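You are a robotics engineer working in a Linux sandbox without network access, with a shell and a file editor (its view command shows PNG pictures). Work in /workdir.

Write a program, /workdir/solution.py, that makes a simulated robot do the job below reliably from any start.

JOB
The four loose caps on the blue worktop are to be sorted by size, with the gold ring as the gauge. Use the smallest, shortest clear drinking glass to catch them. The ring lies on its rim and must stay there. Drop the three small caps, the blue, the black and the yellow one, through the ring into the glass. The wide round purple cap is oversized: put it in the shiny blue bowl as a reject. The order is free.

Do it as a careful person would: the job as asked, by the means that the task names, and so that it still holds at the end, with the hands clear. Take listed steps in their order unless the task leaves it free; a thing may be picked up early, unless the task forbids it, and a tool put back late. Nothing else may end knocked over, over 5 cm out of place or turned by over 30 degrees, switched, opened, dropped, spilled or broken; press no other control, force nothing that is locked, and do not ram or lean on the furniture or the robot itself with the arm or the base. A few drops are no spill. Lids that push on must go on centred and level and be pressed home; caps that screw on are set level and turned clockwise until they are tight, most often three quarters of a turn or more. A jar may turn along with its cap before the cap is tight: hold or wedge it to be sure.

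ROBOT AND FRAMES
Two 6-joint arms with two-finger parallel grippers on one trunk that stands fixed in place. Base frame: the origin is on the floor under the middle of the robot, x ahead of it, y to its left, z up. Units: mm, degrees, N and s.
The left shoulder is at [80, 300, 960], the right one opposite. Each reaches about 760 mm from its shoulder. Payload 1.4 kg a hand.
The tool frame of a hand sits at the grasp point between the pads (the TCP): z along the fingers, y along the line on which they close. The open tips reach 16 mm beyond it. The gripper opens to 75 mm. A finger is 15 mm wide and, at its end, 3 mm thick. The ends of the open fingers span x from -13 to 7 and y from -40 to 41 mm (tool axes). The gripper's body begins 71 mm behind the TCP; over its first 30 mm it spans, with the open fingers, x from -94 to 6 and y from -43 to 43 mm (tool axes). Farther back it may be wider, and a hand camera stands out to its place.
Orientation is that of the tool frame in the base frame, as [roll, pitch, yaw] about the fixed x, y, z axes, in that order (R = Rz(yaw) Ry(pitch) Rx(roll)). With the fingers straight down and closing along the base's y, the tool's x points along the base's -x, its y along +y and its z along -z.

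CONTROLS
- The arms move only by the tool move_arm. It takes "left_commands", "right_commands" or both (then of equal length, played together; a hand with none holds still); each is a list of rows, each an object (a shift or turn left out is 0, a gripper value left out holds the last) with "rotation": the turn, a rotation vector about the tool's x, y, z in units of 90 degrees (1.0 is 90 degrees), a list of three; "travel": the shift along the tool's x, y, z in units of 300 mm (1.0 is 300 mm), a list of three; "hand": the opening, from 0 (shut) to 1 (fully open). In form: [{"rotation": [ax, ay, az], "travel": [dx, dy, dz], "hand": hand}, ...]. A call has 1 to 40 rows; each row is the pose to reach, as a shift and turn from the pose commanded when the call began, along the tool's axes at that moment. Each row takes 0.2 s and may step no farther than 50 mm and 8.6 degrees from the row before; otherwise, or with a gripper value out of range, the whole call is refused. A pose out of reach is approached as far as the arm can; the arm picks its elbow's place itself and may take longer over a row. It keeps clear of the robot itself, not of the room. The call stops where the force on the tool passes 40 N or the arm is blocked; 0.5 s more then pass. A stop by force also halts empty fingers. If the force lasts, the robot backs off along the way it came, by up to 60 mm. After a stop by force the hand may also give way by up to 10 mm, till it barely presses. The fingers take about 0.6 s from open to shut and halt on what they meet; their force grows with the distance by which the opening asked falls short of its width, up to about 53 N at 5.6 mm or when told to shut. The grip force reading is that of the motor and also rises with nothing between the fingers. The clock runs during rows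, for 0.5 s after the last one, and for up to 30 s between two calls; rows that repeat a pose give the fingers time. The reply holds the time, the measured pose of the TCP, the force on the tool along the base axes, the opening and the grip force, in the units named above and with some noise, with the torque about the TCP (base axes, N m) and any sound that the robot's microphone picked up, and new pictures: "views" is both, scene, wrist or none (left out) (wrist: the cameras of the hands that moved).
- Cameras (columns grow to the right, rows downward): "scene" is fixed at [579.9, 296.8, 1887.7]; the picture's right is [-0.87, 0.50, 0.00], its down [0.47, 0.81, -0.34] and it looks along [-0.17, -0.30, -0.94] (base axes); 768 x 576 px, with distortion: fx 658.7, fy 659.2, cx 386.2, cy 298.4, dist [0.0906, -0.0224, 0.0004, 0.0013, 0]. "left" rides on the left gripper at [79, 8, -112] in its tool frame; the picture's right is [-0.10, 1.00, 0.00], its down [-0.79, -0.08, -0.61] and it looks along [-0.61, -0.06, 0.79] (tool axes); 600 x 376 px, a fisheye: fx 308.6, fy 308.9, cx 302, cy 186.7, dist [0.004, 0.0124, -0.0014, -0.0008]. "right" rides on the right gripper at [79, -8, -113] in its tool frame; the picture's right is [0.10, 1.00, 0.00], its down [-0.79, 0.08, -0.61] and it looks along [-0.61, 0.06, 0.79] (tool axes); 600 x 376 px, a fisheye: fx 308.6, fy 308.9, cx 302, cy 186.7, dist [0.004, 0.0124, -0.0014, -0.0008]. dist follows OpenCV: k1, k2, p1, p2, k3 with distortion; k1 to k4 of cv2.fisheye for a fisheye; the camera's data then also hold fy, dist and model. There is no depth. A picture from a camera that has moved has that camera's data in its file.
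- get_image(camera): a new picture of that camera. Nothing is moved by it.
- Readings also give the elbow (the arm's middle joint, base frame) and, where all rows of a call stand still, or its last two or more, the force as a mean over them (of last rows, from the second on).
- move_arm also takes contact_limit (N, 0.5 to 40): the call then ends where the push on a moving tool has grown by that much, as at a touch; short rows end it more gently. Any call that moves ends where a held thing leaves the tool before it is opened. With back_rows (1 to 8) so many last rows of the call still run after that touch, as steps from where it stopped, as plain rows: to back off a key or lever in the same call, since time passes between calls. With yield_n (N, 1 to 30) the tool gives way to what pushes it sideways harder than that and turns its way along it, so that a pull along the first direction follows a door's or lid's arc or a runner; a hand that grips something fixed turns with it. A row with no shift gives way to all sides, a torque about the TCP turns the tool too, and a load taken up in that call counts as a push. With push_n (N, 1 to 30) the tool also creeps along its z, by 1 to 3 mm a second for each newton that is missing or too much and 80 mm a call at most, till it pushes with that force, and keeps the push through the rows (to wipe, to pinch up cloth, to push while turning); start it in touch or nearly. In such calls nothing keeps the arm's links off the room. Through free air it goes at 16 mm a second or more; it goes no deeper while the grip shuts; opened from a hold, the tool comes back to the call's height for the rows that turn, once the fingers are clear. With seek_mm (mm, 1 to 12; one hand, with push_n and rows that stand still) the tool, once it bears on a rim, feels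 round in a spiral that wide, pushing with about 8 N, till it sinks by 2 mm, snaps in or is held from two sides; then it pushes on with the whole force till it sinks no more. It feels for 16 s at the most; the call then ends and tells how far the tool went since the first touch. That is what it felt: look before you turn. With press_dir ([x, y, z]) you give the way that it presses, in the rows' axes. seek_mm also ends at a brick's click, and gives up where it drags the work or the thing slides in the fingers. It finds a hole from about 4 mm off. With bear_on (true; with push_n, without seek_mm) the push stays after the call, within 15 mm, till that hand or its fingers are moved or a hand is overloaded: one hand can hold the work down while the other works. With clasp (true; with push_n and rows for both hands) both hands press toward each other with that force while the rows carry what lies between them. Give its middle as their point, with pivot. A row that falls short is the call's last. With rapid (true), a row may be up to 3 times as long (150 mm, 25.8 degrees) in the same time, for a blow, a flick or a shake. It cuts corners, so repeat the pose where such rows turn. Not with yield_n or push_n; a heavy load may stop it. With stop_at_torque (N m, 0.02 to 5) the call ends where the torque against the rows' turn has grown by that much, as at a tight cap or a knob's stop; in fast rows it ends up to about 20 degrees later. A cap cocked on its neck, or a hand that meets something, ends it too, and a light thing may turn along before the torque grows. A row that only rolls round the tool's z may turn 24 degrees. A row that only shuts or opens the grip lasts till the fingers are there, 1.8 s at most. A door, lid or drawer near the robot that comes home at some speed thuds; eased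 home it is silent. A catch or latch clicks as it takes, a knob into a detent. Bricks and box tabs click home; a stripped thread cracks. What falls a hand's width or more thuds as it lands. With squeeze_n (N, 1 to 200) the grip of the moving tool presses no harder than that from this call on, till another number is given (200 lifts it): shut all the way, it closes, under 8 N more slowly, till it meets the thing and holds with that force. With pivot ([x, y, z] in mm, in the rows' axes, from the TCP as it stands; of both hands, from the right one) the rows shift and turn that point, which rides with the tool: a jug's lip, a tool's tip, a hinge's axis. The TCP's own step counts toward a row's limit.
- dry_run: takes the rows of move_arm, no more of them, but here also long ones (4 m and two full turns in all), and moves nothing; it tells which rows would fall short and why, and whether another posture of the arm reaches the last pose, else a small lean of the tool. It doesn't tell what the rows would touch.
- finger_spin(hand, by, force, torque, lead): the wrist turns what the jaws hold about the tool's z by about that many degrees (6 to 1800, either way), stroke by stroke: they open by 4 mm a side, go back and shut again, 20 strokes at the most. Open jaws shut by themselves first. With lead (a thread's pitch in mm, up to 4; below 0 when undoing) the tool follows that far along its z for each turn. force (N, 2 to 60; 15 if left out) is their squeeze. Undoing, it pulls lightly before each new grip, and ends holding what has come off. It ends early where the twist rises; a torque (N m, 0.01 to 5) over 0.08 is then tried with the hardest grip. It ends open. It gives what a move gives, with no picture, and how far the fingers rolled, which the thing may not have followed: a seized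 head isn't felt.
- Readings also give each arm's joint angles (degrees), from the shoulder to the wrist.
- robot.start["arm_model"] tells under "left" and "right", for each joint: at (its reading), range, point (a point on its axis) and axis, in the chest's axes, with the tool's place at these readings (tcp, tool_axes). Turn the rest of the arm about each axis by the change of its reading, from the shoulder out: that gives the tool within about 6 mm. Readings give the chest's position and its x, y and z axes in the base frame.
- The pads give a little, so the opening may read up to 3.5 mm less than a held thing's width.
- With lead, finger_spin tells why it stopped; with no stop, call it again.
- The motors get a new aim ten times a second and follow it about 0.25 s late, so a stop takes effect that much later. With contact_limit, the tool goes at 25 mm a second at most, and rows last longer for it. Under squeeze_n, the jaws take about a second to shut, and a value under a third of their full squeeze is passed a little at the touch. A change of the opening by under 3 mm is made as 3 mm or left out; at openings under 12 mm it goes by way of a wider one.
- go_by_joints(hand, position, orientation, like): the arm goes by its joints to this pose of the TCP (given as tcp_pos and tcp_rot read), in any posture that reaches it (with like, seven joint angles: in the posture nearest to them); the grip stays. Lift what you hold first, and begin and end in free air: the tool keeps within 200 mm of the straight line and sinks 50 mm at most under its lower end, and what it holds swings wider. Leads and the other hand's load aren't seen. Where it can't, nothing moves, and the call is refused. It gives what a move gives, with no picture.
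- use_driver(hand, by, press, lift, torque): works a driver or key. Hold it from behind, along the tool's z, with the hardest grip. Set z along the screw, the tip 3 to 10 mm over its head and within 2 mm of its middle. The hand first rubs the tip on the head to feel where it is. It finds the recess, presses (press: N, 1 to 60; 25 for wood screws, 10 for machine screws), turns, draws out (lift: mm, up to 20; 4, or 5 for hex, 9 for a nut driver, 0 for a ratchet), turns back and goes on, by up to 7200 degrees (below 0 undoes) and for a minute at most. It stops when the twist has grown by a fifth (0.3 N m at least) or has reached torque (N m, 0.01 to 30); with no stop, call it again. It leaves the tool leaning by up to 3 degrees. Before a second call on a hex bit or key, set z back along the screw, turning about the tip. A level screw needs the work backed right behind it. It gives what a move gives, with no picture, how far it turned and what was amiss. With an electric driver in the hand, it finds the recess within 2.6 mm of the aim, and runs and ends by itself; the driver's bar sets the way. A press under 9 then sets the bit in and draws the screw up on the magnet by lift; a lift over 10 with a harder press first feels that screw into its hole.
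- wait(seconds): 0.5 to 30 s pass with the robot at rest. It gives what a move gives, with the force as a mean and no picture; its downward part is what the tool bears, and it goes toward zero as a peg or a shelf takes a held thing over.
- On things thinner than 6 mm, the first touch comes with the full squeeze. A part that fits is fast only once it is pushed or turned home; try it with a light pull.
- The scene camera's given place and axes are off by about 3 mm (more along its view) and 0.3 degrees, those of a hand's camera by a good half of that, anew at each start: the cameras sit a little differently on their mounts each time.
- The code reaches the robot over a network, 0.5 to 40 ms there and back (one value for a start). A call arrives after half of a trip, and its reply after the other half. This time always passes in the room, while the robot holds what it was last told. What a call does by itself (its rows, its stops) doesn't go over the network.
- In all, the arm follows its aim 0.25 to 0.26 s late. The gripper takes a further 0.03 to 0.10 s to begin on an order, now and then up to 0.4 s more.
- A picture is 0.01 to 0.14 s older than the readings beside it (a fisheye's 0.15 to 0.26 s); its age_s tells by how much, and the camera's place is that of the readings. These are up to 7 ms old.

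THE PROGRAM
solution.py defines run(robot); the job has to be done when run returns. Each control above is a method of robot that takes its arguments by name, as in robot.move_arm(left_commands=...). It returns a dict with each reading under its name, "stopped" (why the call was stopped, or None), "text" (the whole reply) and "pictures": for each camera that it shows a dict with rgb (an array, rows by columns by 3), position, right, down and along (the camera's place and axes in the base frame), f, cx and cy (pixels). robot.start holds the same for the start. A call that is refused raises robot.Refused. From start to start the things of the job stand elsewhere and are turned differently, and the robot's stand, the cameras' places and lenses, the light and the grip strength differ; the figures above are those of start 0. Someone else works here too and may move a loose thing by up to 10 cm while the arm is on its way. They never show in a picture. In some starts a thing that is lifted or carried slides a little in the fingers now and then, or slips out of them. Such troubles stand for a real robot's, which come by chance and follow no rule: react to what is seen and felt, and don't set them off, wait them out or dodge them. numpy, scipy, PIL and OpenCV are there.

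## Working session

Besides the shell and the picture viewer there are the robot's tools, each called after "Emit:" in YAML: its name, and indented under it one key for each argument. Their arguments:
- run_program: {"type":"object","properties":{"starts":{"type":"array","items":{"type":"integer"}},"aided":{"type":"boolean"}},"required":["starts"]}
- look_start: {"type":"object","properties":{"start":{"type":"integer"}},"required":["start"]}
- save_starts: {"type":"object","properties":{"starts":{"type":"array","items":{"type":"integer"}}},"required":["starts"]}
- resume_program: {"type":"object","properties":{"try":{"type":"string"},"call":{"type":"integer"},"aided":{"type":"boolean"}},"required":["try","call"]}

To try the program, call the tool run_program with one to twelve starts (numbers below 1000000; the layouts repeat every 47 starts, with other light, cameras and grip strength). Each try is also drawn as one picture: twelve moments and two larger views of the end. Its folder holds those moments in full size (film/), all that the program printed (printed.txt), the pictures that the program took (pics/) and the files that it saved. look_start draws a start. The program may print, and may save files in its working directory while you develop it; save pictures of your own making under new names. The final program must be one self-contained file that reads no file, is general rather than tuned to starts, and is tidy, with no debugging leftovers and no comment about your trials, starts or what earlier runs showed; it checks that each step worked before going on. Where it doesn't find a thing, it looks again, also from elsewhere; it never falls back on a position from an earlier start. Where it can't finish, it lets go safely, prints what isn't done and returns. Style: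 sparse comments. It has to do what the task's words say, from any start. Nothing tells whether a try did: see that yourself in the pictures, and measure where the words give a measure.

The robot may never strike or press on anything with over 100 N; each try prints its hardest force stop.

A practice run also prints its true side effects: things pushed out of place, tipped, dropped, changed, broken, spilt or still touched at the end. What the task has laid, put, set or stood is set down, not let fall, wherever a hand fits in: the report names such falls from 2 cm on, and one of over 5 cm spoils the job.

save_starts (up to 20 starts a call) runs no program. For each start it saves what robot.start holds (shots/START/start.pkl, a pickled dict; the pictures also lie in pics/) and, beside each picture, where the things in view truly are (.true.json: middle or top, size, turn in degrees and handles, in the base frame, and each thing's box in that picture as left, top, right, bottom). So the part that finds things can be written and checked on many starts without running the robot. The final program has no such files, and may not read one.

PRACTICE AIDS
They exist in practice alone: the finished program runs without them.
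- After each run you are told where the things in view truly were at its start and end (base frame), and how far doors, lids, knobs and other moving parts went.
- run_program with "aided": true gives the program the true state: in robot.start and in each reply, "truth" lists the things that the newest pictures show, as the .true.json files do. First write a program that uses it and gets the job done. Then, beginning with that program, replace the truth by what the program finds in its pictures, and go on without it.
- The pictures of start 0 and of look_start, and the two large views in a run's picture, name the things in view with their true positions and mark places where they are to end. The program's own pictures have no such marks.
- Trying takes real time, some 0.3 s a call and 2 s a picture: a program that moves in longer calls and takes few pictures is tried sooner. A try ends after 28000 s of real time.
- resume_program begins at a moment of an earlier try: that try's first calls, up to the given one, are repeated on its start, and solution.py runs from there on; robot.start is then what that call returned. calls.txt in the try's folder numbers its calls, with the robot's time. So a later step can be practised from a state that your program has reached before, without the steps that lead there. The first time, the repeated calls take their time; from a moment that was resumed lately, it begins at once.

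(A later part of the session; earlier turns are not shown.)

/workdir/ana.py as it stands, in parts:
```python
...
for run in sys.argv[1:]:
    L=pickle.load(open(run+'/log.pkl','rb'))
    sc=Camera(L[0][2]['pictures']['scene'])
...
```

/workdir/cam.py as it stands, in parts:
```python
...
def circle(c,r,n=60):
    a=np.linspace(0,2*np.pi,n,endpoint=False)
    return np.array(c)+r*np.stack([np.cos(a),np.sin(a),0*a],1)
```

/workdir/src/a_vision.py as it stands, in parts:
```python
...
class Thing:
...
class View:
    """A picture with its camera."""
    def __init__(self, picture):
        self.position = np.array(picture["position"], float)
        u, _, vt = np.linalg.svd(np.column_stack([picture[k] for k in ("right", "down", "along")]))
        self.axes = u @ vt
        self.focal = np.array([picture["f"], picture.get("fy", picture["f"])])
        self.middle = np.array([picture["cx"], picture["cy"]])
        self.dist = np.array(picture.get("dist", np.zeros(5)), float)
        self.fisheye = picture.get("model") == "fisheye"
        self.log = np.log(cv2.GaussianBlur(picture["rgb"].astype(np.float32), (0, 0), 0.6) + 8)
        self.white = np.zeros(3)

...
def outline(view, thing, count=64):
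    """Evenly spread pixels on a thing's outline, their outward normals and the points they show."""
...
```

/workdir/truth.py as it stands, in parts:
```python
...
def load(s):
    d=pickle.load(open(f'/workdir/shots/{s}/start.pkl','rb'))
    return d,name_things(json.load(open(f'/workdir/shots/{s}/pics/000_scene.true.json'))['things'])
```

Emit:
run_program:
  starts: [1,9]
  aided: true

```text
start 1: the program ran to its end; ended at 147 s after 117 calls; force stops 0; side effects: none; picture: runs/007_start1/film.png
truly, at the start (base frame, mm): lid middle [640.0, -140.0, 923.0], turned -180.0 degrees; glass top [573.0, -30.0, 921.0], turned -32.0 degrees; lid middle [560.0, -150.0, 923.0], turned -180.0 degrees; lid middle [590.0, -220.0, 923.0], turned -180.0 degrees; lid middle [550.0, 90.0, 934.0], turned -180.0 degrees; breakfast bowl top [636.0, 213.0, 920.0], turned 95.0 degrees; jar ring middle [573.0, -30.0, 1012.0], turned -32.0 degrees; cereal bowl middle [636.0, 213.0, 942.0], turned 95.0 degrees; jar gripper middle [620.0, -452.0, 927.0], turned -120.0 degrees; tall tumbler middle [650.0, -350.0, 994.0], turned -180.0 degrees; blue leaflet middle [680.0, 428.0, 914.0], its own corners [[850.0, 491.0, 914.0], [510.0, 490.0, 914.0], [510.0, 366.0, 914.0], [850.0, 366.0, 914.0]], 100% lying open; drinking glass middle [573.0, -30.0, 959.0], turned -32.0 degrees; cross screwdriver middle [550.0, -610.0, 929.0], turned -96.0 degrees; stapler arm middle [736.0, 425.0, 957.0], turned to -0.0 degrees (shut 0.0, open 6.0); narrow drawer middle [713.0, -461.0, 764.0], slid to 0.0 (shut 0.0, open 354.0); snack box middle [780.0, -342.0, 934.0], turned 180.0 degrees
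truly, at the end (base frame, mm): lid middle [582.0, -24.0, 963.0], turned -168.0 degrees; glass top [573.0, -30.0, 921.0], turned -32.0 degrees; lid middle [575.0, -26.0, 948.0], turned -170.0 degrees; lid middle [576.0, -27.0, 930.0], turned -161.0 degrees; lid middle [633.0, 210.0, 940.0], turned -165.0 degrees; breakfast bowl top [635.0, 212.0, 920.0], turned 96.0 degrees; jar ring middle [573.0, -30.0, 1012.0], turned -32.0 degrees; tall tumbler middle [650.0, -350.0, 994.0], turned -180.0 degrees; jar gripper middle [620.0, -452.0, 927.0], turned -120.0 degrees; cereal bowl middle [635.0, 212.0, 942.0], turned 96.0 degrees; cross screwdriver middle [550.0, -610.0, 929.0], turned -96.0 degrees; blue leaflet middle [680.0, 428.0, 914.0], its own corners [[850.0, 491.0, 914.0], [510.0, 490.0, 914.0], [510.0, 366.0, 914.0], [850.0, 366.0, 914.0]], 100% lying open; drinking glass middle [573.0, -30.0, 959.0], turned -32.0 degrees
truly, parts that move: stapler arm turns from 0 (shut) to 6 (open) degrees: -0 at the start, -0 to -0 on the way, -0 at the end; narrow drawer slides from 0 (shut) to 354 (open) mm: 0 at the start, 0 to 0 on the way, 0 at the end; wide drawer slides from 0 (shut) to 354 (open) mm: 0 at the start, 0 to 0 on the way, 0 at the end; coffee maker pod lid turns from 0 (shut) to 95 (open) degrees: -0 at the start, -0 to -0 on the way, -0 at the end; coffee maker filter lid turns from 0 (shut) to 95 (open) degrees: -0 at the start, -0 to -0 on the way, -0 at the end; air fryer heat dial turns from 0 (shut) to 270 (open) degrees: 0 at the start, 0 to 0 on the way, 0 at the end

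start 9: the program ran to its end; ended at 141 s after 108 calls; force stops 0; side effects: none; picture: runs/007_start9/film.png
truly, at the start (base frame, mm): lid middle [640.0, -190.0, 923.0], turned -180.0 degrees; glass top [660.0, 46.0, 921.0], turned 41.0 degrees; lid middle [560.0, -200.0, 923.0], turned -180.0 degrees; lid middle [590.0, -270.0, 923.0], turned -180.0 degrees; lid middle [550.0, 40.0, 934.0], turned -180.0 degrees; breakfast bowl top [577.0, 211.0, 920.0], turned -178.0 degrees; jar ring middle [660.0, 46.0, 1012.0], turned 41.0 degrees; cereal bowl middle [577.0, 211.0, 942.0], turned -178.0 degrees; tall tumbler middle [650.0, -400.0, 994.0], turned -180.0 degrees; blue leaflet middle [680.0, 378.0, 914.0], its own corners [[850.0, 441.0, 914.0], [510.0, 440.0, 914.0], [510.0, 316.0, 914.0], [850.0, 316.0, 914.0]], 100% lying open; jar gripper middle [620.0, -502.0, 927.0], turned -120.0 degrees; stapler arm middle [736.0, 375.0, 957.0], turned to -0.0 degrees (shut 0.0, open 6.0); drinking glass middle [660.0, 46.0, 959.0], turned 41.0 degrees; stapler middle [750.0, 375.0, 935.0], turned -90.0 degrees; wide drawer middle [711.0, -119.0, 761.0], slid to 0.0 (shut 0.0, open 354.0); cross screwdriver middle [550.0, -660.0, 929.0], turned -96.0 degrees
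truly, at the end (base frame, mm): lid middle [669.0, 52.0, 964.0], turned -162.0 degrees; glass top [660.0, 46.0, 921.0], turned 41.0 degrees; lid middle [665.0, 50.0, 930.0], turned -145.0 degrees; lid middle [578.0, 211.0, 940.0], turned -162.0 degrees; breakfast bowl top [577.0, 211.0, 920.0], turned -178.0 degrees; jar ring middle [660.0, 46.0, 1012.0], turned 41.0 degrees; cereal bowl middle [577.0, 211.0, 942.0], turned -178.0 degrees; tall tumbler middle [650.0, -400.0, 994.0], turned -180.0 degrees; jar gripper middle [620.0, -502.0, 927.0], turned -120.0 degrees; blue leaflet middle [680.0, 378.0, 914.0], its own corners [[850.0, 441.0, 914.0], [510.0, 440.0, 914.0], [510.0, 316.0, 914.0], [850.0, 316.0, 914.0]], 100% lying open; cross screwdriver middle [550.0, -660.0, 929.0], turned -96.0 degrees; stapler arm middle [736.0, 375.0, 957.0], turned to -0.0 degrees (shut 0.0, open 6.0)
truly, parts that move: stapler arm turns from 0 (shut) to 6 (open) degrees: -0 at the start, -0 to -0 on the way, -0 at the end; wide drawer slides from 0 (shut) to 354 (open) mm: 0 at the start, 0 to 0 on the way, 0 at the end; narrow drawer slides from 0 (shut) to 354 (open) mm: 0 at the start, 0 to 0 on the way, 0 at the end; coffee maker pod lid turns from 0 (shut) to 95 (open) degrees: -0 at the start, -0 to -0 on the way, -0 at the end; coffee maker filter lid turns from 0 (shut) to 95 (open) degrees: -0 at the start, -0 to -0 on the way, -0 at the end; air fryer heat dial turns from 0 (shut) to 270 (open) degrees: 0 at the start, 0 to 0 on the way, 0 at the end
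```

```bash
cd /workdir; grep -v "^scene\|truth\|\[pic" runs/007_start1/log.txt | sed 's/np.int64//g;s/np.float64//g' | cut -c1-200; echo; grep -v "^scene\|truth\|\[pic" runs/007_start9/log.txt | sed 's/np.int64//g;s/np.float64//g'| cut -c1-200; grep truth runs/007_start9/log.txt | tail -3
cat > showfits.py <<'E'
import sys,pickle
exec(open('/workdir/src/a_vision.py').read())
def views(run):
    P,L=pickle.load(open(run+'/log.pkl','rb'))
    for l in L:
        v=View(P[l['pic']]); v.position=l['position']; v.axes=l['axes']; v.white=l['white']
        yield v,P[l['pic']]['rgb'],l
def tile(v,rgb,t,txt,size=300,like=None):
    px,_,_=outline(v,t); c=(px.min(0)+px.max(0))/2; h=max(np.ptp(px,axis=0).max()*.75,45); s=size/(2*h)
    M=np.array([[s,0,size/2-s*c[0]],[0,s,size/2-s*c[1]]])
    src=rgb[:,:,::-1] if like is None else cv2.cvtColor((like*255).astype(np.uint8),cv2.COLOR_GRAY2BGR)
    im=cv2.warpAffine(np.ascontiguousarray(src),M,(size,size),flags=cv2.INTER_CUBIC)
    for p in px: cv2.circle(im,tuple(((M@[*p,1])*16).astype(int).tolist()),16,(0,255,0),-1,cv2.LINE_AA,4)
    cv2.putText(im,txt,(2,14),0,.45,(0,255,255),1); return im
def sheet(ims,name,n=5):
    while len(ims)%n: ims.append(ims[0]*0)
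    cv2.imwrite(name,np.vstack([np.hstack(ims[i:i+n]) for i in range(0,len(ims),n)]))
if __name__=='__main__':
    ims=[]
    for run in sys.argv[1:]:
        for v,rgb,l in views(run):
            ims.append(tile(v,rgb,Thing(l['name'],l['out'],l['axis']),f"{run[-9:]} p{l['pic']} {l['name']} {l['score']:.2f}"))
    sheet(ims,'v/a.png',6)
E
python3 showfits.py runs/007_start1 runs/007_start9
```

```text
located right [ 3.  -0.1 -4.9] [-4.5  1.3  1.1] 491
grasp yellow (0, 44, 0, 23, 33, 76)
located right [ 0.5  3.6 -3.8] [0.1 0.2 0. ] 335
wrist yellow [ 1.5 -0.2  0. ] 0.56
gripped 1.0 [-0.1 -0.2 -0.9] 38.2 21.8
located right [ 1.4 -4.3 -0.2] [-0.2 -0.2 -0.3] 257
wrist ring [ 6.4  4.2 -3.3] 0.68 38.2
located right [-0.1  0.5 -0.7] [-0.1  0.2  0.1] 228
release 4.9 ring again [ 0.8 -0.   0.7] 0.68 cap off [-1.4  0.1 15.7] 38.2
sound []
grasp black (0, 44, 0, 42, 33, 76)
located right [-0.1 -0.1  1.2] [ 0.2 -0.1 -0.1] 340
wrist black [ 0.4 -0.2  0. ] 0.6
gripped 0.8 [ 0.5 -0.6  0.2] 26.8 24.3
located right [ 0.6 -0.2  0.1] [-0.1 -0.1 -0. ] 261
wrist ring [ 6.2  4.  -2.6] 0.76 26.8
located right [-0.6  1.1 -1.5] [-0.2  0.2  0.1] 231
release 1.2 ring again [ 3.   1.7 -1.8] 0.73 cap off [-2.6 -0.  22.5] 26.8
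sound []
grasp blue (0, 44, 0, 36, 33, 51)
located right [-0.4  0.6  0.8] [ 0.2 -0.  -0.1] 284
wrist blue [ 0.2 -0.6  0. ] 0.82
gripped 2.8 [-0.8  0.1 -2.6] 30.9 21.1
located right [ 1.2 -2.3 -0.9] [-0.2  0.   0. ] 262
wrist ring [ 8.7  5.4 -4.6] 0.93 30.9
located right [-0.4  1.3  0.2] [ 0.  -0.   0.1] 222
release 1.5 ring again [-2.1 -1.7  2.2] 0.72 cap off [ 1.2  2.5 21.5] 30.9
sound []
located left [ 4.6  3.4 -1.2] [ 2.3 -0.6 -5.1] 454
grasp purple (0, 44, 0, 32, 43, 79)
located left [-0.6  1.  -1.7] [ 0.2  0.3 -0.1] 252
wrist purple [1.2 0.  0. ] 0.87
gripped 3.0 [-0.8  0.4 -2.8] 56.4 23.2
set down (0, 0, (44), 5, 5, 152, 57)
located left [-0.8 -2.6  1.4] [-0.3 -0.1 -0.3] 285
wrist bowl [2.8 2.1 0. ] 0.47 56.4
located left [ 0.  -0.4 -0.3] [ 0.   0.1 -0. ] 267
release 2.2 [-0.3  0.7 -2.1] 56.4
located left [-0.3  0.1 -0. ] [-0. -0.  0.] 148

located right [-12.5  -3.2   4.4] [ 0.5 -2.1  2. ] 552
grasp yellow (0, 44, 0, 21, 33, 78)
located right [-1.  -1.1  1.5] [-0.2  0.4 -0. ] 355
wrist yellow [1.7 0.1 0. ] 0.6
gripped 1.1 [ 0.4 -0.7 -0.6] 38.3 22.0
not located
wrist ring [ 7.2  4.2 -4.2] 0.65 38.3
not located
release 4.0 ring again [-3.  -2.4  2.8] 0.81 cap off [ 3.1  2.3 30.8] 38.3
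   < 28 move_arm ['heard: thud'] >
sound ['heard: thud']
grasp black (0, 44, 0, 56, 33, 78)
located right [-0.1  1.4  0.4] [-0. -0.  0.] 393
wrist black [-0.7 -0.6  0. ] 0.6
gripped 0.2 [ 0.   0.1 -0.2] 27.0 23.9
not located
wrist ring [ 7.1  6.2 -3.8] 0.88 26.7
   < 43 move_arm ['right hand out of reach, approached as far as the arm can: row 2 (row 2: the arm is stretched; short by 6.0 mm and 0.0 degrees)'] >
   < 45 move_arm ['right hand out of reach, approached as far as the arm can: row 1 (row 1: the arm is stretched; short by 7.0 mm and 1.0 degrees)'] >
   < 47 move_arm ['right hand out of reach, approached as far as the arm can: row 1 (row 1: the arm is stretched; short by 9.0 mm and 1.0 degrees)'] >
not located
release 1.2 ring again [-3.3 -3.   3.1] 0.86 cap off [ 3.3  3.4 25. ] 26.7
   < 51 move_arm ['heard: thud'] >
sound ['heard: thud']
grasp blue (0, 44, 0, 152, 33, 49)
located right [ 0.3 -0.9 -0. ] [-0.1  0.1 -0.1] 350
wrist blue [-0.3 -0.9  0. ] 0.87
gripped 1.2 [-0.   0.1 -1.2] 30.8 24.3
not located
wrist ring [ 7.9  4.5 -5.1] 0.47 30.8
not located
release 0.8 ring again [-2.7 -0.7 -4.2] 0.11 cap off [ 3.1  0.1 31.9] 30.8
sound []
located left [-14.1   3.5  -4.7] [0.  1.6 0.5] 376
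grasp purple (0, 44, 0, 36, 43, 80)
located left [-0.4 -0.8 -3.7] [ 0.1  0.3 -0.4] 287
wrist purple [-0.7 -0.6  0. ] 0.87
gripped 1.4 [ 0.9 -0.6 -0.9] 56.4 25.2
set down (0, 0, (44), 1, 1, 106, 79)
located left [-0.2 -2.3  2.6] [-0.3 -0.  -0.1] 261
wrist bowl [ 0.8 -1.8  0. ] 0.44 56.4
located left [ 0.1 -0.7 -0.6] [-0.1 -0.2 -0.1] 153
release 0.7 [ 0.5  0.3 -0.4] 56.4
located left [-0.   0.7 -0.1] [-0.  -0.   0.1] 74
   truth [('lid', 32.0, [640.0, -190.0, 923.0], 0), ('lid', 28.0, [669.0, 54.0, 948.0], 0), ('lid', 39.0, [665.0, 50.0, 930.0], 0), ('lid', 58.0, [550.0, 40.0, 934.0], 0), ('jar r', 74.0, [660.0, 46.0, 1012.0], 0), ('cerea', 140.0, [577.0, 211.0, 942.0], 0)]
   truth [('lid', 32.0, [669.0, 52.0, 964.0], 22), ('lid', 28.0, [666.0, 53.0, 948.0], 0), ('lid', 39.0, [665.0, 50.0, 930.0], 0), ('lid', 58.0, [550.0, 40.0, 934.0], 0), ('jar r', 74.0, [660.0, 46.0, 1012.0], 0), ('cerea', 140.0, [577.0, 211.0, 942.0], 0)]
   truth [('lid', 32.0, [669.0, 52.0, 964.0], 22), ('lid', 39.0, [665.0, 50.0, 930.0], 0), ('lid', 58.0, [578.0, 211.0, 940.0], 0), ('jar r', 74.0, [660.0, 46.0, 1012.0], 0), ('cerea', 140.0, [577.0, 211.0, 942.0], 0)]
```

View /workdir/v/a.png

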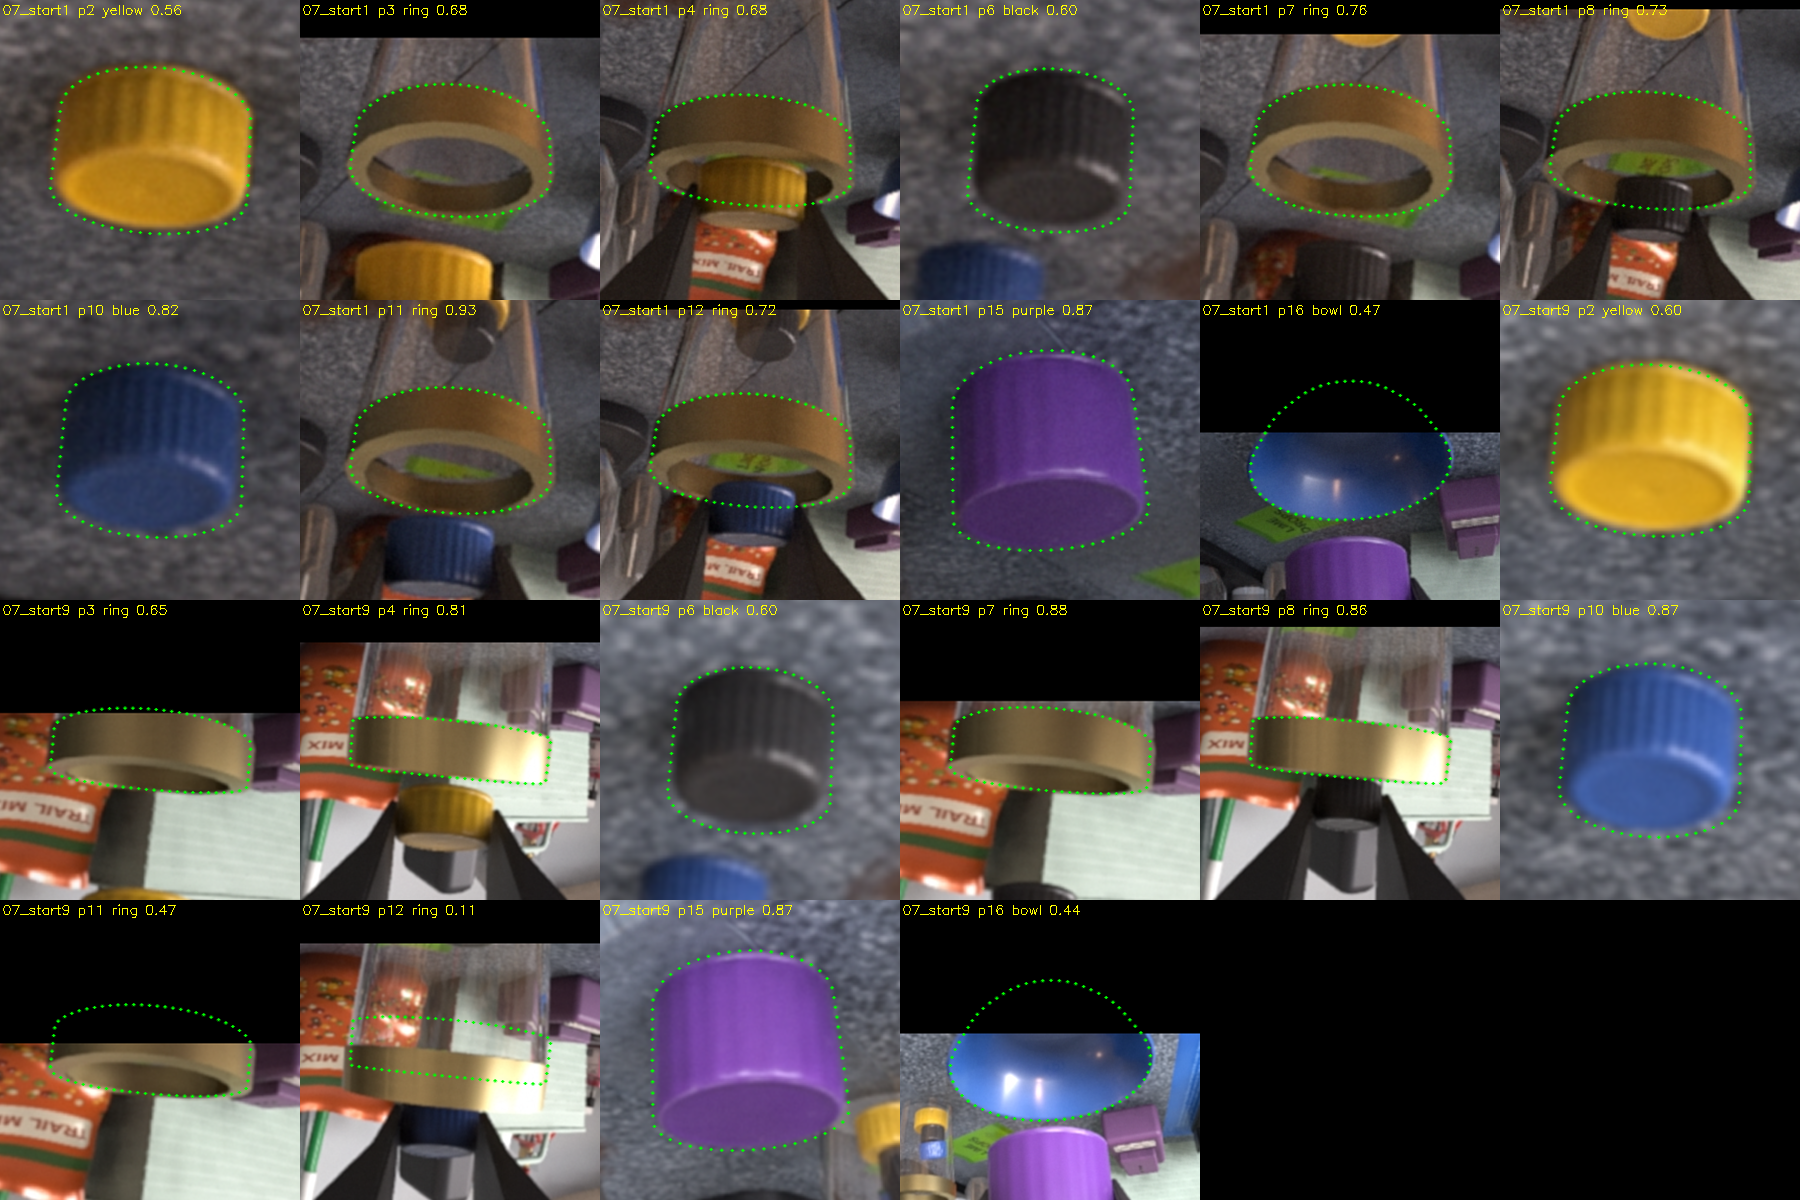

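View /workdir/runs/007_start9/film.png

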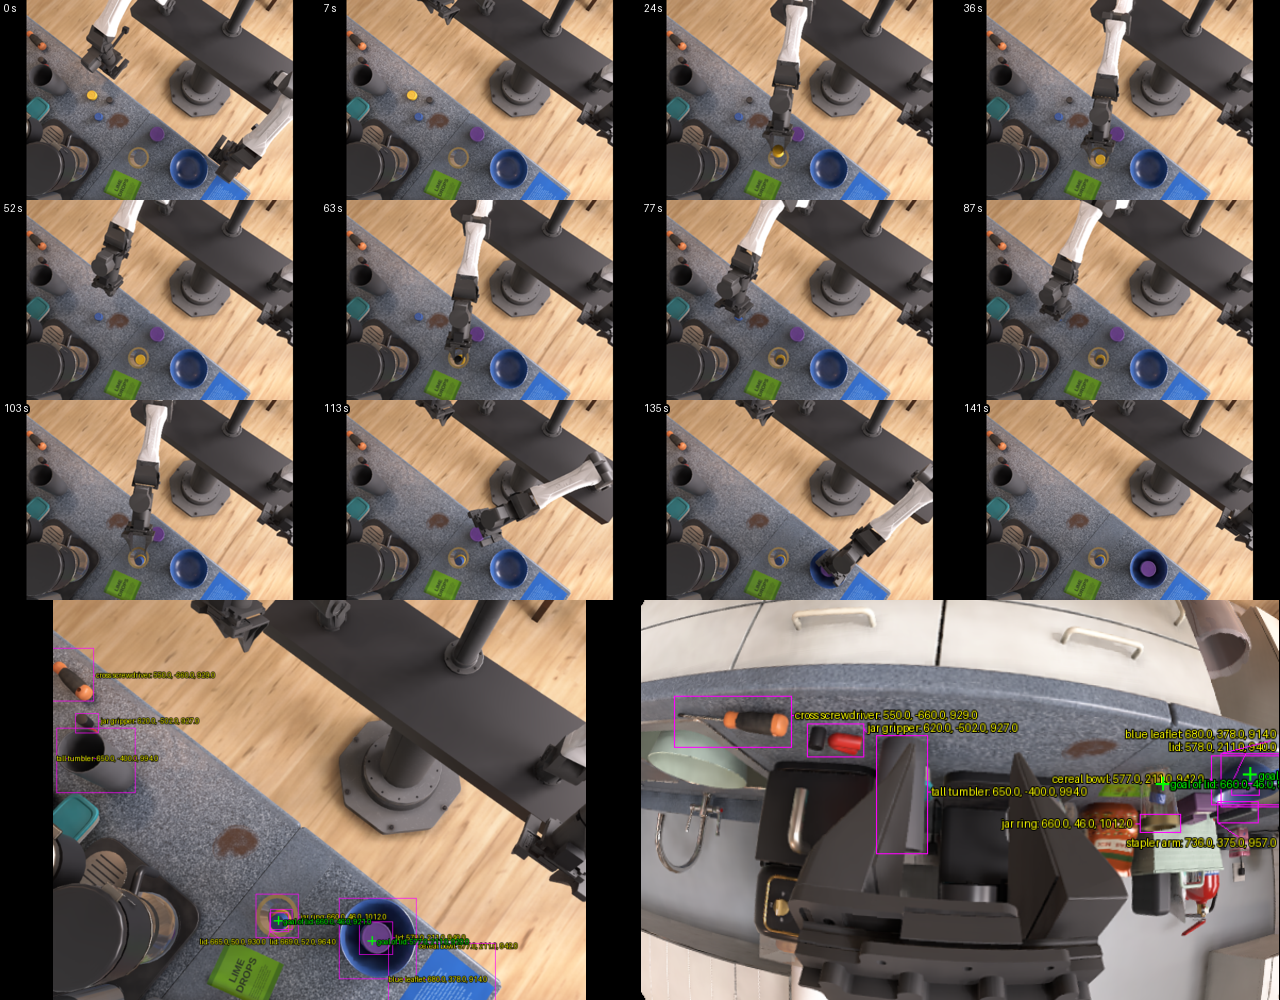

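```bash
cd /workdir && ls -la . src runs && cat build.sh && cat src/a_vision.py
```

```text
.:
total 116
drwxr-xr-x  8 agent agent  4096 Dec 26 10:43 .
drwxr-xr-x 22 root  root   4096 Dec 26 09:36 ..
-rw-r--r--  1 agent agent   609 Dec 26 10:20 ana.py
-rw-r--r--  1 agent agent  1509 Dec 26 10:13 base.py
-rwxr-xr-x  1 agent agent   168 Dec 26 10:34 build.sh
-rw-r--r--  1 agent agent  1281 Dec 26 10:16 cam.py
-rw-r--r--  1 agent agent   752 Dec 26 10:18 kin.py
-rw-r--r--  1 agent agent   423 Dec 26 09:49 mont.py
drwxr-xr-x  2 agent agent  4096 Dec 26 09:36 pics
drwxr-xr-x  9 agent agent  4096 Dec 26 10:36 runs
drwxr-xr-x 62 agent agent  4096 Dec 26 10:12 shots
-rw-r--r--  1 agent agent  1241 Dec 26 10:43 showfits.py
-rw-r--r--  1 agent agent 33961 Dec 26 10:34 solution.py
drwxr-xr-x  2 agent agent  4096 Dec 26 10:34 src
drwxr-xr-x  3 agent agent  4096 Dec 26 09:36 start0
-rw-r--r--  1 agent agent   991 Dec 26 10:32 t_plan.py
-rw-r--r--  1 agent agent  1259 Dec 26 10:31 t_scene.py
-rw-r--r--  1 agent agent   826 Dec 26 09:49 tab.py
-rw-r--r--  1 agent agent  2392 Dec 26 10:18 tex.py
-rw-r--r--  1 agent agent   746 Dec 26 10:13 truth.py
drwxr-xr-x  2 agent agent  4096 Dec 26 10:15 v

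runs:
total 36
drwxr-xr-x 9 agent agent 4096 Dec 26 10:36 .
drwxr-xr-x 8 agent agent 4096 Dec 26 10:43 ..
drwxr-xr-x 3 agent agent 4096 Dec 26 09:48 002_start1
drwxr-xr-x 4 agent agent 4096 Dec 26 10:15 005_start2
drwxr-xr-x 4 agent agent 4096 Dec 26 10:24 006_start1
drwxr-xr-x 4 agent agent 4096 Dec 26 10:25 006_start18
drwxr-xr-x 4 agent agent 4096 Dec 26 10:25 006_start33
drwxr-xr-x 4 agent agent 4096 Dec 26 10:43 007_start1
drwxr-xr-x 4 agent agent 4096 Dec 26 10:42 007_start9

src:
total 48
drwxr-xr-x 2 agent agent  4096 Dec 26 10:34 .
drwxr-xr-x 8 agent agent  4096 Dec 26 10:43 ..
-rw-r--r-- 1 agent agent 11707 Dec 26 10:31 a_vision.py
-rw-r--r-- 1 agent agent 12904 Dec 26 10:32 b_plan.py
-rw-r--r-- 1 agent agent  7505 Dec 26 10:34 c_job.py
-rw-r--r-- 1 agent agent  1845 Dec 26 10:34 z_debug.py
#!/bin/bash
cd /workdir
cat src/a_vision.py src/b_plan.py src/c_job.py > solution.py
[ "$1" = final ] || cat src/z_debug.py >> solution.py
python3 -c "import solution"
"""Drop the three small caps through the gold ring into the glass; put the purple cap in the bowl.

The scene camera finds the things. A hand finds its own true pose by matching the worktop's speckle
in its camera with the scene picture, and checks each target itself before it grips or lets go.
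Units are mm and degrees.
"""
import copy
from dataclasses import dataclass, field
from itertools import product

import cv2
import numpy as np
from scipy.ndimage import map_coordinates, maximum_filter
from scipy.optimize import least_squares
from scipy.spatial.transform import Rotation

UP = np.array([0.0, 0.0, 1.0])
WORKTOP = 914.0
RING_TOP = WORKTOP + 106
AREA = (400.0, -520.0, 440, 1020)  # mapped part of the room: first x, first y, length, width

# Outer shape as (radius, height over the middle), and the height of the middle when upright.
SHAPES = {
    "yellow": ([(19.5, -9), (19.5, 9)], WORKTOP + 9),
    "black": ([(14, -9), (14, 9)], WORKTOP + 9),
    "blue": ([(16, -9), (16, 9)], WORKTOP + 9),
    "purple": ([(29, -20), (29, 20)], WORKTOP + 20),
    "ring": ([(37, -8), (37, 8)], RING_TOP - 8),
    "bowl": ([(33, -28), (50, -14), (60, 3), (68, 28)], WORKTOP + 28),
}
CAPS = ("yellow", "black", "blue", "purple")


def unit(v):
    return v / np.maximum(np.linalg.norm(v, axis=-1, keepdims=True), 1e-9)


def ramp(x, zero, one):
    return np.clip((x - zero) / (one - zero), 0, 1)


def turn(vector):
    return Rotation.from_rotvec(vector, degrees=True).as_matrix()


def level(angle):
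    return np.array([np.cos(np.radians(angle)), np.sin(np.radians(angle)), 0.0])


def sample(image, pixels):
    return map_coordinates(image, [pixels[..., 1], pixels[..., 0]], order=1, cval=np.nan)


@dataclass
class Thing:
    name: str
    centre: np.ndarray
    axis: np.ndarray = field(default_factory=UP.copy)
    score: float = 0.0

    @property
    def radius(self):
        return SHAPES[self.name][0][-1][0]

    @property
    def half_height(self):
        return SHAPES[self.name][0][-1][1]

    @property
    def lying(self):
        return abs(self.axis[2]) < 0.7

    def points(self, count=48):
        a = unit(np.cross(self.axis, UP if self.lying else level(0)))
        angles = np.linspace(0, 2 * np.pi, count, endpoint=False)[:, None]
        circle = np.cos(angles) * a + np.sin(angles) * np.cross(self.axis, a)
        return np.vstack([self.centre + r * circle + h * self.axis for r, h in SHAPES[self.name][0]])

    def apart(self, other):
        return float(np.linalg.norm((self.centre - other.centre)[:2]))


class View:
    """A picture with its camera."""

    def __init__(self, picture):
        self.position = np.array(picture["position"], float)
        u, _, vt = np.linalg.svd(np.column_stack([picture[k] for k in ("right", "down", "along")]))
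        self.axes = u @ vt
        self.focal = np.array([picture["f"], picture.get("fy", picture["f"])])
        self.middle = np.array([picture["cx"], picture["cy"]])
        self.dist = np.array(picture.get("dist", np.zeros(5)), float)
        self.fisheye = picture.get("model") == "fisheye"
        self.log = np.log(cv2.GaussianBlur(picture["rgb"].astype(np.float32), (0, 0), 0.6) + 8)
        self.white = np.zeros(3)

    def project(self, points):
        q = (points - self.position) @ self.axes
        k = self.dist
        if self.fisheye:
            r = np.maximum(np.hypot(q[..., 0], q[..., 1]), 1e-9)
            t = np.arctan2(r, q[..., 2])
            scale = t * np.polyval([*k[3::-1], 1], t * t) / r
            return q[..., :2] * scale[..., None] * self.focal + self.middle
        x, y = q[..., 0] / q[..., 2], q[..., 1] / q[..., 2]
        r2 = x * x + y * y
        scale = np.polyval([k[4], k[1], k[0], 1], r2)
        bent = [x * scale + 2 * k[2] * x * y + k[3] * (r2 + 2 * x * x),
                y * scale + 2 * k[3] * x * y + k[2] * (r2 + 2 * y * y)]
        return np.stack(bent, -1) * self.focal + self.middle

    def moved(self, rotation, shift, pivot):
        view = copy.copy(self)
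        view.axes = rotation @ self.axes
        view.position = pivot + shift + rotation @ (self.position - pivot)
        return view

    def from_above(self, image, height, step=1):
        """The image laid on a level plane over AREA, and where that plane is well seen."""
        x, y = np.mgrid[0:AREA[2]:step, 0:AREA[3]:step]
        points = np.dstack([x + AREA[0], y + AREA[1], np.full(x.shape, height)])
        u, v = self.project(points).astype(np.float32).transpose(2, 0, 1)
        seen = (u > 2) & (v > 2) & (u < image.shape[1] - 3) & (v < image.shape[0] - 3)
        seen &= unit(self.position - points)[..., 2] > 0.22
        return cv2.remap(image.astype(np.float32), u, v, cv2.INTER_CUBIC), seen

    def speckle(self):
        flat, seen = self.from_above(self.log.mean(2), WORKTOP)
        fine = cv2.GaussianBlur(flat, (0, 0), 0.8) - cv2.GaussianBlur(flat, (0, 0), 3)
        return fine * seen / (np.sqrt(cv2.GaussianBlur(fine * fine, (0, 0), 5)) + 0.004), seen

    def balance(self, worktop_points):
        pixels = self.project(worktop_points)
        self.white = np.array([np.nanmedian(sample(self.log[..., c], pixels)) for c in range(3)])

    def likeness(self, name):
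        """From 0 to 1, how much each pixel has this thing's colour, relative to the worktop's."""
        r, g, b = (self.log - self.white).transpose(2, 0, 1)
        light, warm, green = (r + g + b) / 3, r - b, g - (r + b) / 2
        if name == "yellow":
            return ramp(warm, 0.5, 1.2) * ramp(green, 0.1, 0.3)
        if name == "black":
            return (ramp(2 * np.minimum(warm, 0.25) - light, 0.05, 0.85)
                    * ramp(warm, 0.55, 0.4) * ramp(abs(green), 0.2, 0.1))
        if name in ("blue", "bowl"):
            return ramp(warm, -0.08, -0.5) * ramp(abs(green), 0.35, 0.2)
        if name == "purple":
            return ramp(green, -0.08, -0.36) * ramp(warm, 0.45, 0.2)
        if name == "ring":
            return ramp(warm, 0.2, 0.55) * ramp(green, 0.01, 0.11)
        return ((abs(warm) < 0.25) & (abs(green) < 0.1) & (abs(light) < 0.6)).astype(np.float32)


def match_speckle(view, reference, reach, half=13):
    """Worktop points, each with the pixel of the view at which it shows."""
    flat, seen = view.speckle()
    wide, pairs = half + reach, []
    for i, j in product(*(range(wide, n - wide, half) for n in AREA[2:])):
        patch = np.s_[i - half:i + half + 1, j - half:j + half + 1]
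        if not seen[patch].all():
            continue
        around = reference[i - wide:i + wide + 1, j - wide:j + wide + 1]
        score = cv2.matchTemplate(around, flat[patch], cv2.TM_CCOEFF_NORMED)
        a, b = np.unravel_index(score.argmax(), score.shape)
        if score[a, b] > 0.52 and 0 < min(a, b) and max(a, b) < 2 * reach:
            da, db = ((p - q) / (2 * (p + q - 2 * m) - 1e-9)
                      for p, m, q in (score[a - 1:a + 2, b], score[a, b - 1:b + 2]))
            pairs.append([[i + a + da - reach, j + b + db - reach, 0], [i, j, 0]])
    pairs = np.reshape(pairs, (-1, 2, 3)) + [AREA[0], AREA[1], WORKTOP]
    return pairs[:, 0], view.project(pairs[:, 1])


def locate(view, reference, pivot, reaches):
    """Turn about the pivot and shift that bring the view to its true place, with the points that agree."""
    x = np.zeros(6)
    for reach in reaches:
        points, pixels = match_speckle(view.moved(turn(x[:3]), x[3:], pivot), reference, reach)
        if len(points) < 40:
            return None

        def misfit(x):
            return (view.moved(turn(x[:3]), x[3:], pivot).project(points) - pixels).ravel()

        for loss in ("soft_l1", "cauchy"):
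            x = least_squares(lambda x: np.r_[misfit(x), 0.1 * x], x, loss=loss, f_scale=0.5 + reach / 15).x
    agree = np.linalg.norm(misfit(x).reshape(-1, 2), axis=1) < 0.7
    if agree.sum() < 50 or agree.mean() < 0.65:
        return None
    return turn(x[:3]), x[3:], points[agree]


def outline(view, thing, count=64):
    """Evenly spread pixels on a thing's outline, their outward normals and the points they show."""
    points = thing.points()
    pixels = view.project(points)
    hull = cv2.convexHull(pixels.astype(np.float32), returnPoints=False).ravel()
    hull = np.r_[hull, hull[0]]
    edges = np.diff(pixels[hull], axis=0)
    along = np.r_[0, np.cumsum(np.linalg.norm(edges, axis=1))]
    at = (np.arange(count) + 0.5) * along[-1] / count
    points = np.column_stack([np.interp(at, along, column) for column in points[hull].T])
    pixels = view.project(points)
    normals = unit(edges[np.searchsorted(along, at) - 1] @ [[0, -1], [1, 0]])
    normals *= np.sign(np.sum(normals * (pixels - pixels.mean(0)), axis=1))[:, None]
    return pixels, normals, points


def fit(view, like, guess, reach, free=2):
    """Move a thing, along the first `free` base axes, till its outline lies on the colour's edge."""
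    thing = copy.deepcopy(guess)
    for span in (reach, reach, reach / 2 + 1, 3, 2, 2):
        pixels, normals, points = outline(view, thing)
        offsets = np.arange(-span, span + 0.1, 0.25)
        across = pixels[:, None] + offsets[:, None] * normals[:, None]
        step = sample(like, across - 1.2 * normals[:, None]) - sample(like, across + 1.2 * normals[:, None])
        step = np.nan_to_num(step)
        edge = offsets[np.argmax(step * (1 - 0.3 * (offsets / span) ** 2), axis=1)]
        strength = ramp(step.max(1), 0.05, 0.3)
        slope = np.column_stack([np.sum((view.project(points + e) - pixels) * normals, axis=1)
                                 for e in np.eye(3)[:free]])
        shift = np.zeros(free)
        for _ in range(6):
            weight = strength / (1 + ((edge - slope @ shift) / (0.3 * span)) ** 2)
            shift = np.linalg.solve(slope.T @ (slope * weight[:, None]) + 0.01 * np.eye(free),
                                    slope.T @ (weight * edge))
        thing.centre[:free] += shift
    thing.score = float(np.mean(strength * ramp(abs(edge - slope @ shift), 2.0, 1.0)))
    if thing.name != "ring":
        inner = pixels.mean(0) + np.multiply.outer([0.3, 0.55, 0.8], pixels - pixels.mean(0))
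        thing.score *= float(ramp(np.nan_to_num(sample(like, inner)).mean(), 0.1, 0.45))
    return thing


def blobs(view, like, name, region, count):
    """The most likely places of a thing, by a round filter on the view from above."""
    radius, middle = SHAPES[name][0][-1][0], SHAPES[name][1]
    height = middle if name in CAPS else middle + SHAPES[name][0][-1][1]
    flat, seen = view.from_above(like, height, 2)
    half = int(radius / 2) + 6
    r = 2 * np.hypot(*np.mgrid[-half:half + 1, -half:half + 1])
    inside = (r < radius) & (r > (radius - 8 if name == "ring" else -1))
    outside = (abs(r - radius) < 12 + 4 * (name == "ring")) & ~inside
    response = cv2.filter2D(flat, -1, inside / inside.sum() - outside / outside.sum()) * seen * region
    peaks = np.argwhere((response == maximum_filter(response, 9)) & (response > 0.1))
    peaks = sorted(peaks, key=lambda p: -response[tuple(p)])[:count]
    return [Thing(name, np.array([AREA[0] + 2 * i, AREA[1] + 2 * j, middle]), score=response[i, j])
            for i, j in peaks]


def worktop_region(view):
    """Mask of the worktop over AREA, in steps of 2 mm."""
    flat, seen = view.from_above(view.likeness("worktop"), WORKTOP, 2)
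    mask = cv2.morphologyEx(((flat > 0.5) & seen).astype(np.uint8), cv2.MORPH_OPEN, np.ones((11, 11)))
    contours, _ = cv2.findContours(mask, cv2.RETR_EXTERNAL, cv2.CHAIN_APPROX_SIMPLE)
    large = [c for c in contours if cv2.contourArea(c) > 0.3 * max(map(cv2.contourArea, contours))]
    return cv2.fillConvexPoly(np.zeros_like(mask), cv2.convexHull(np.vstack(large)), 1)
```

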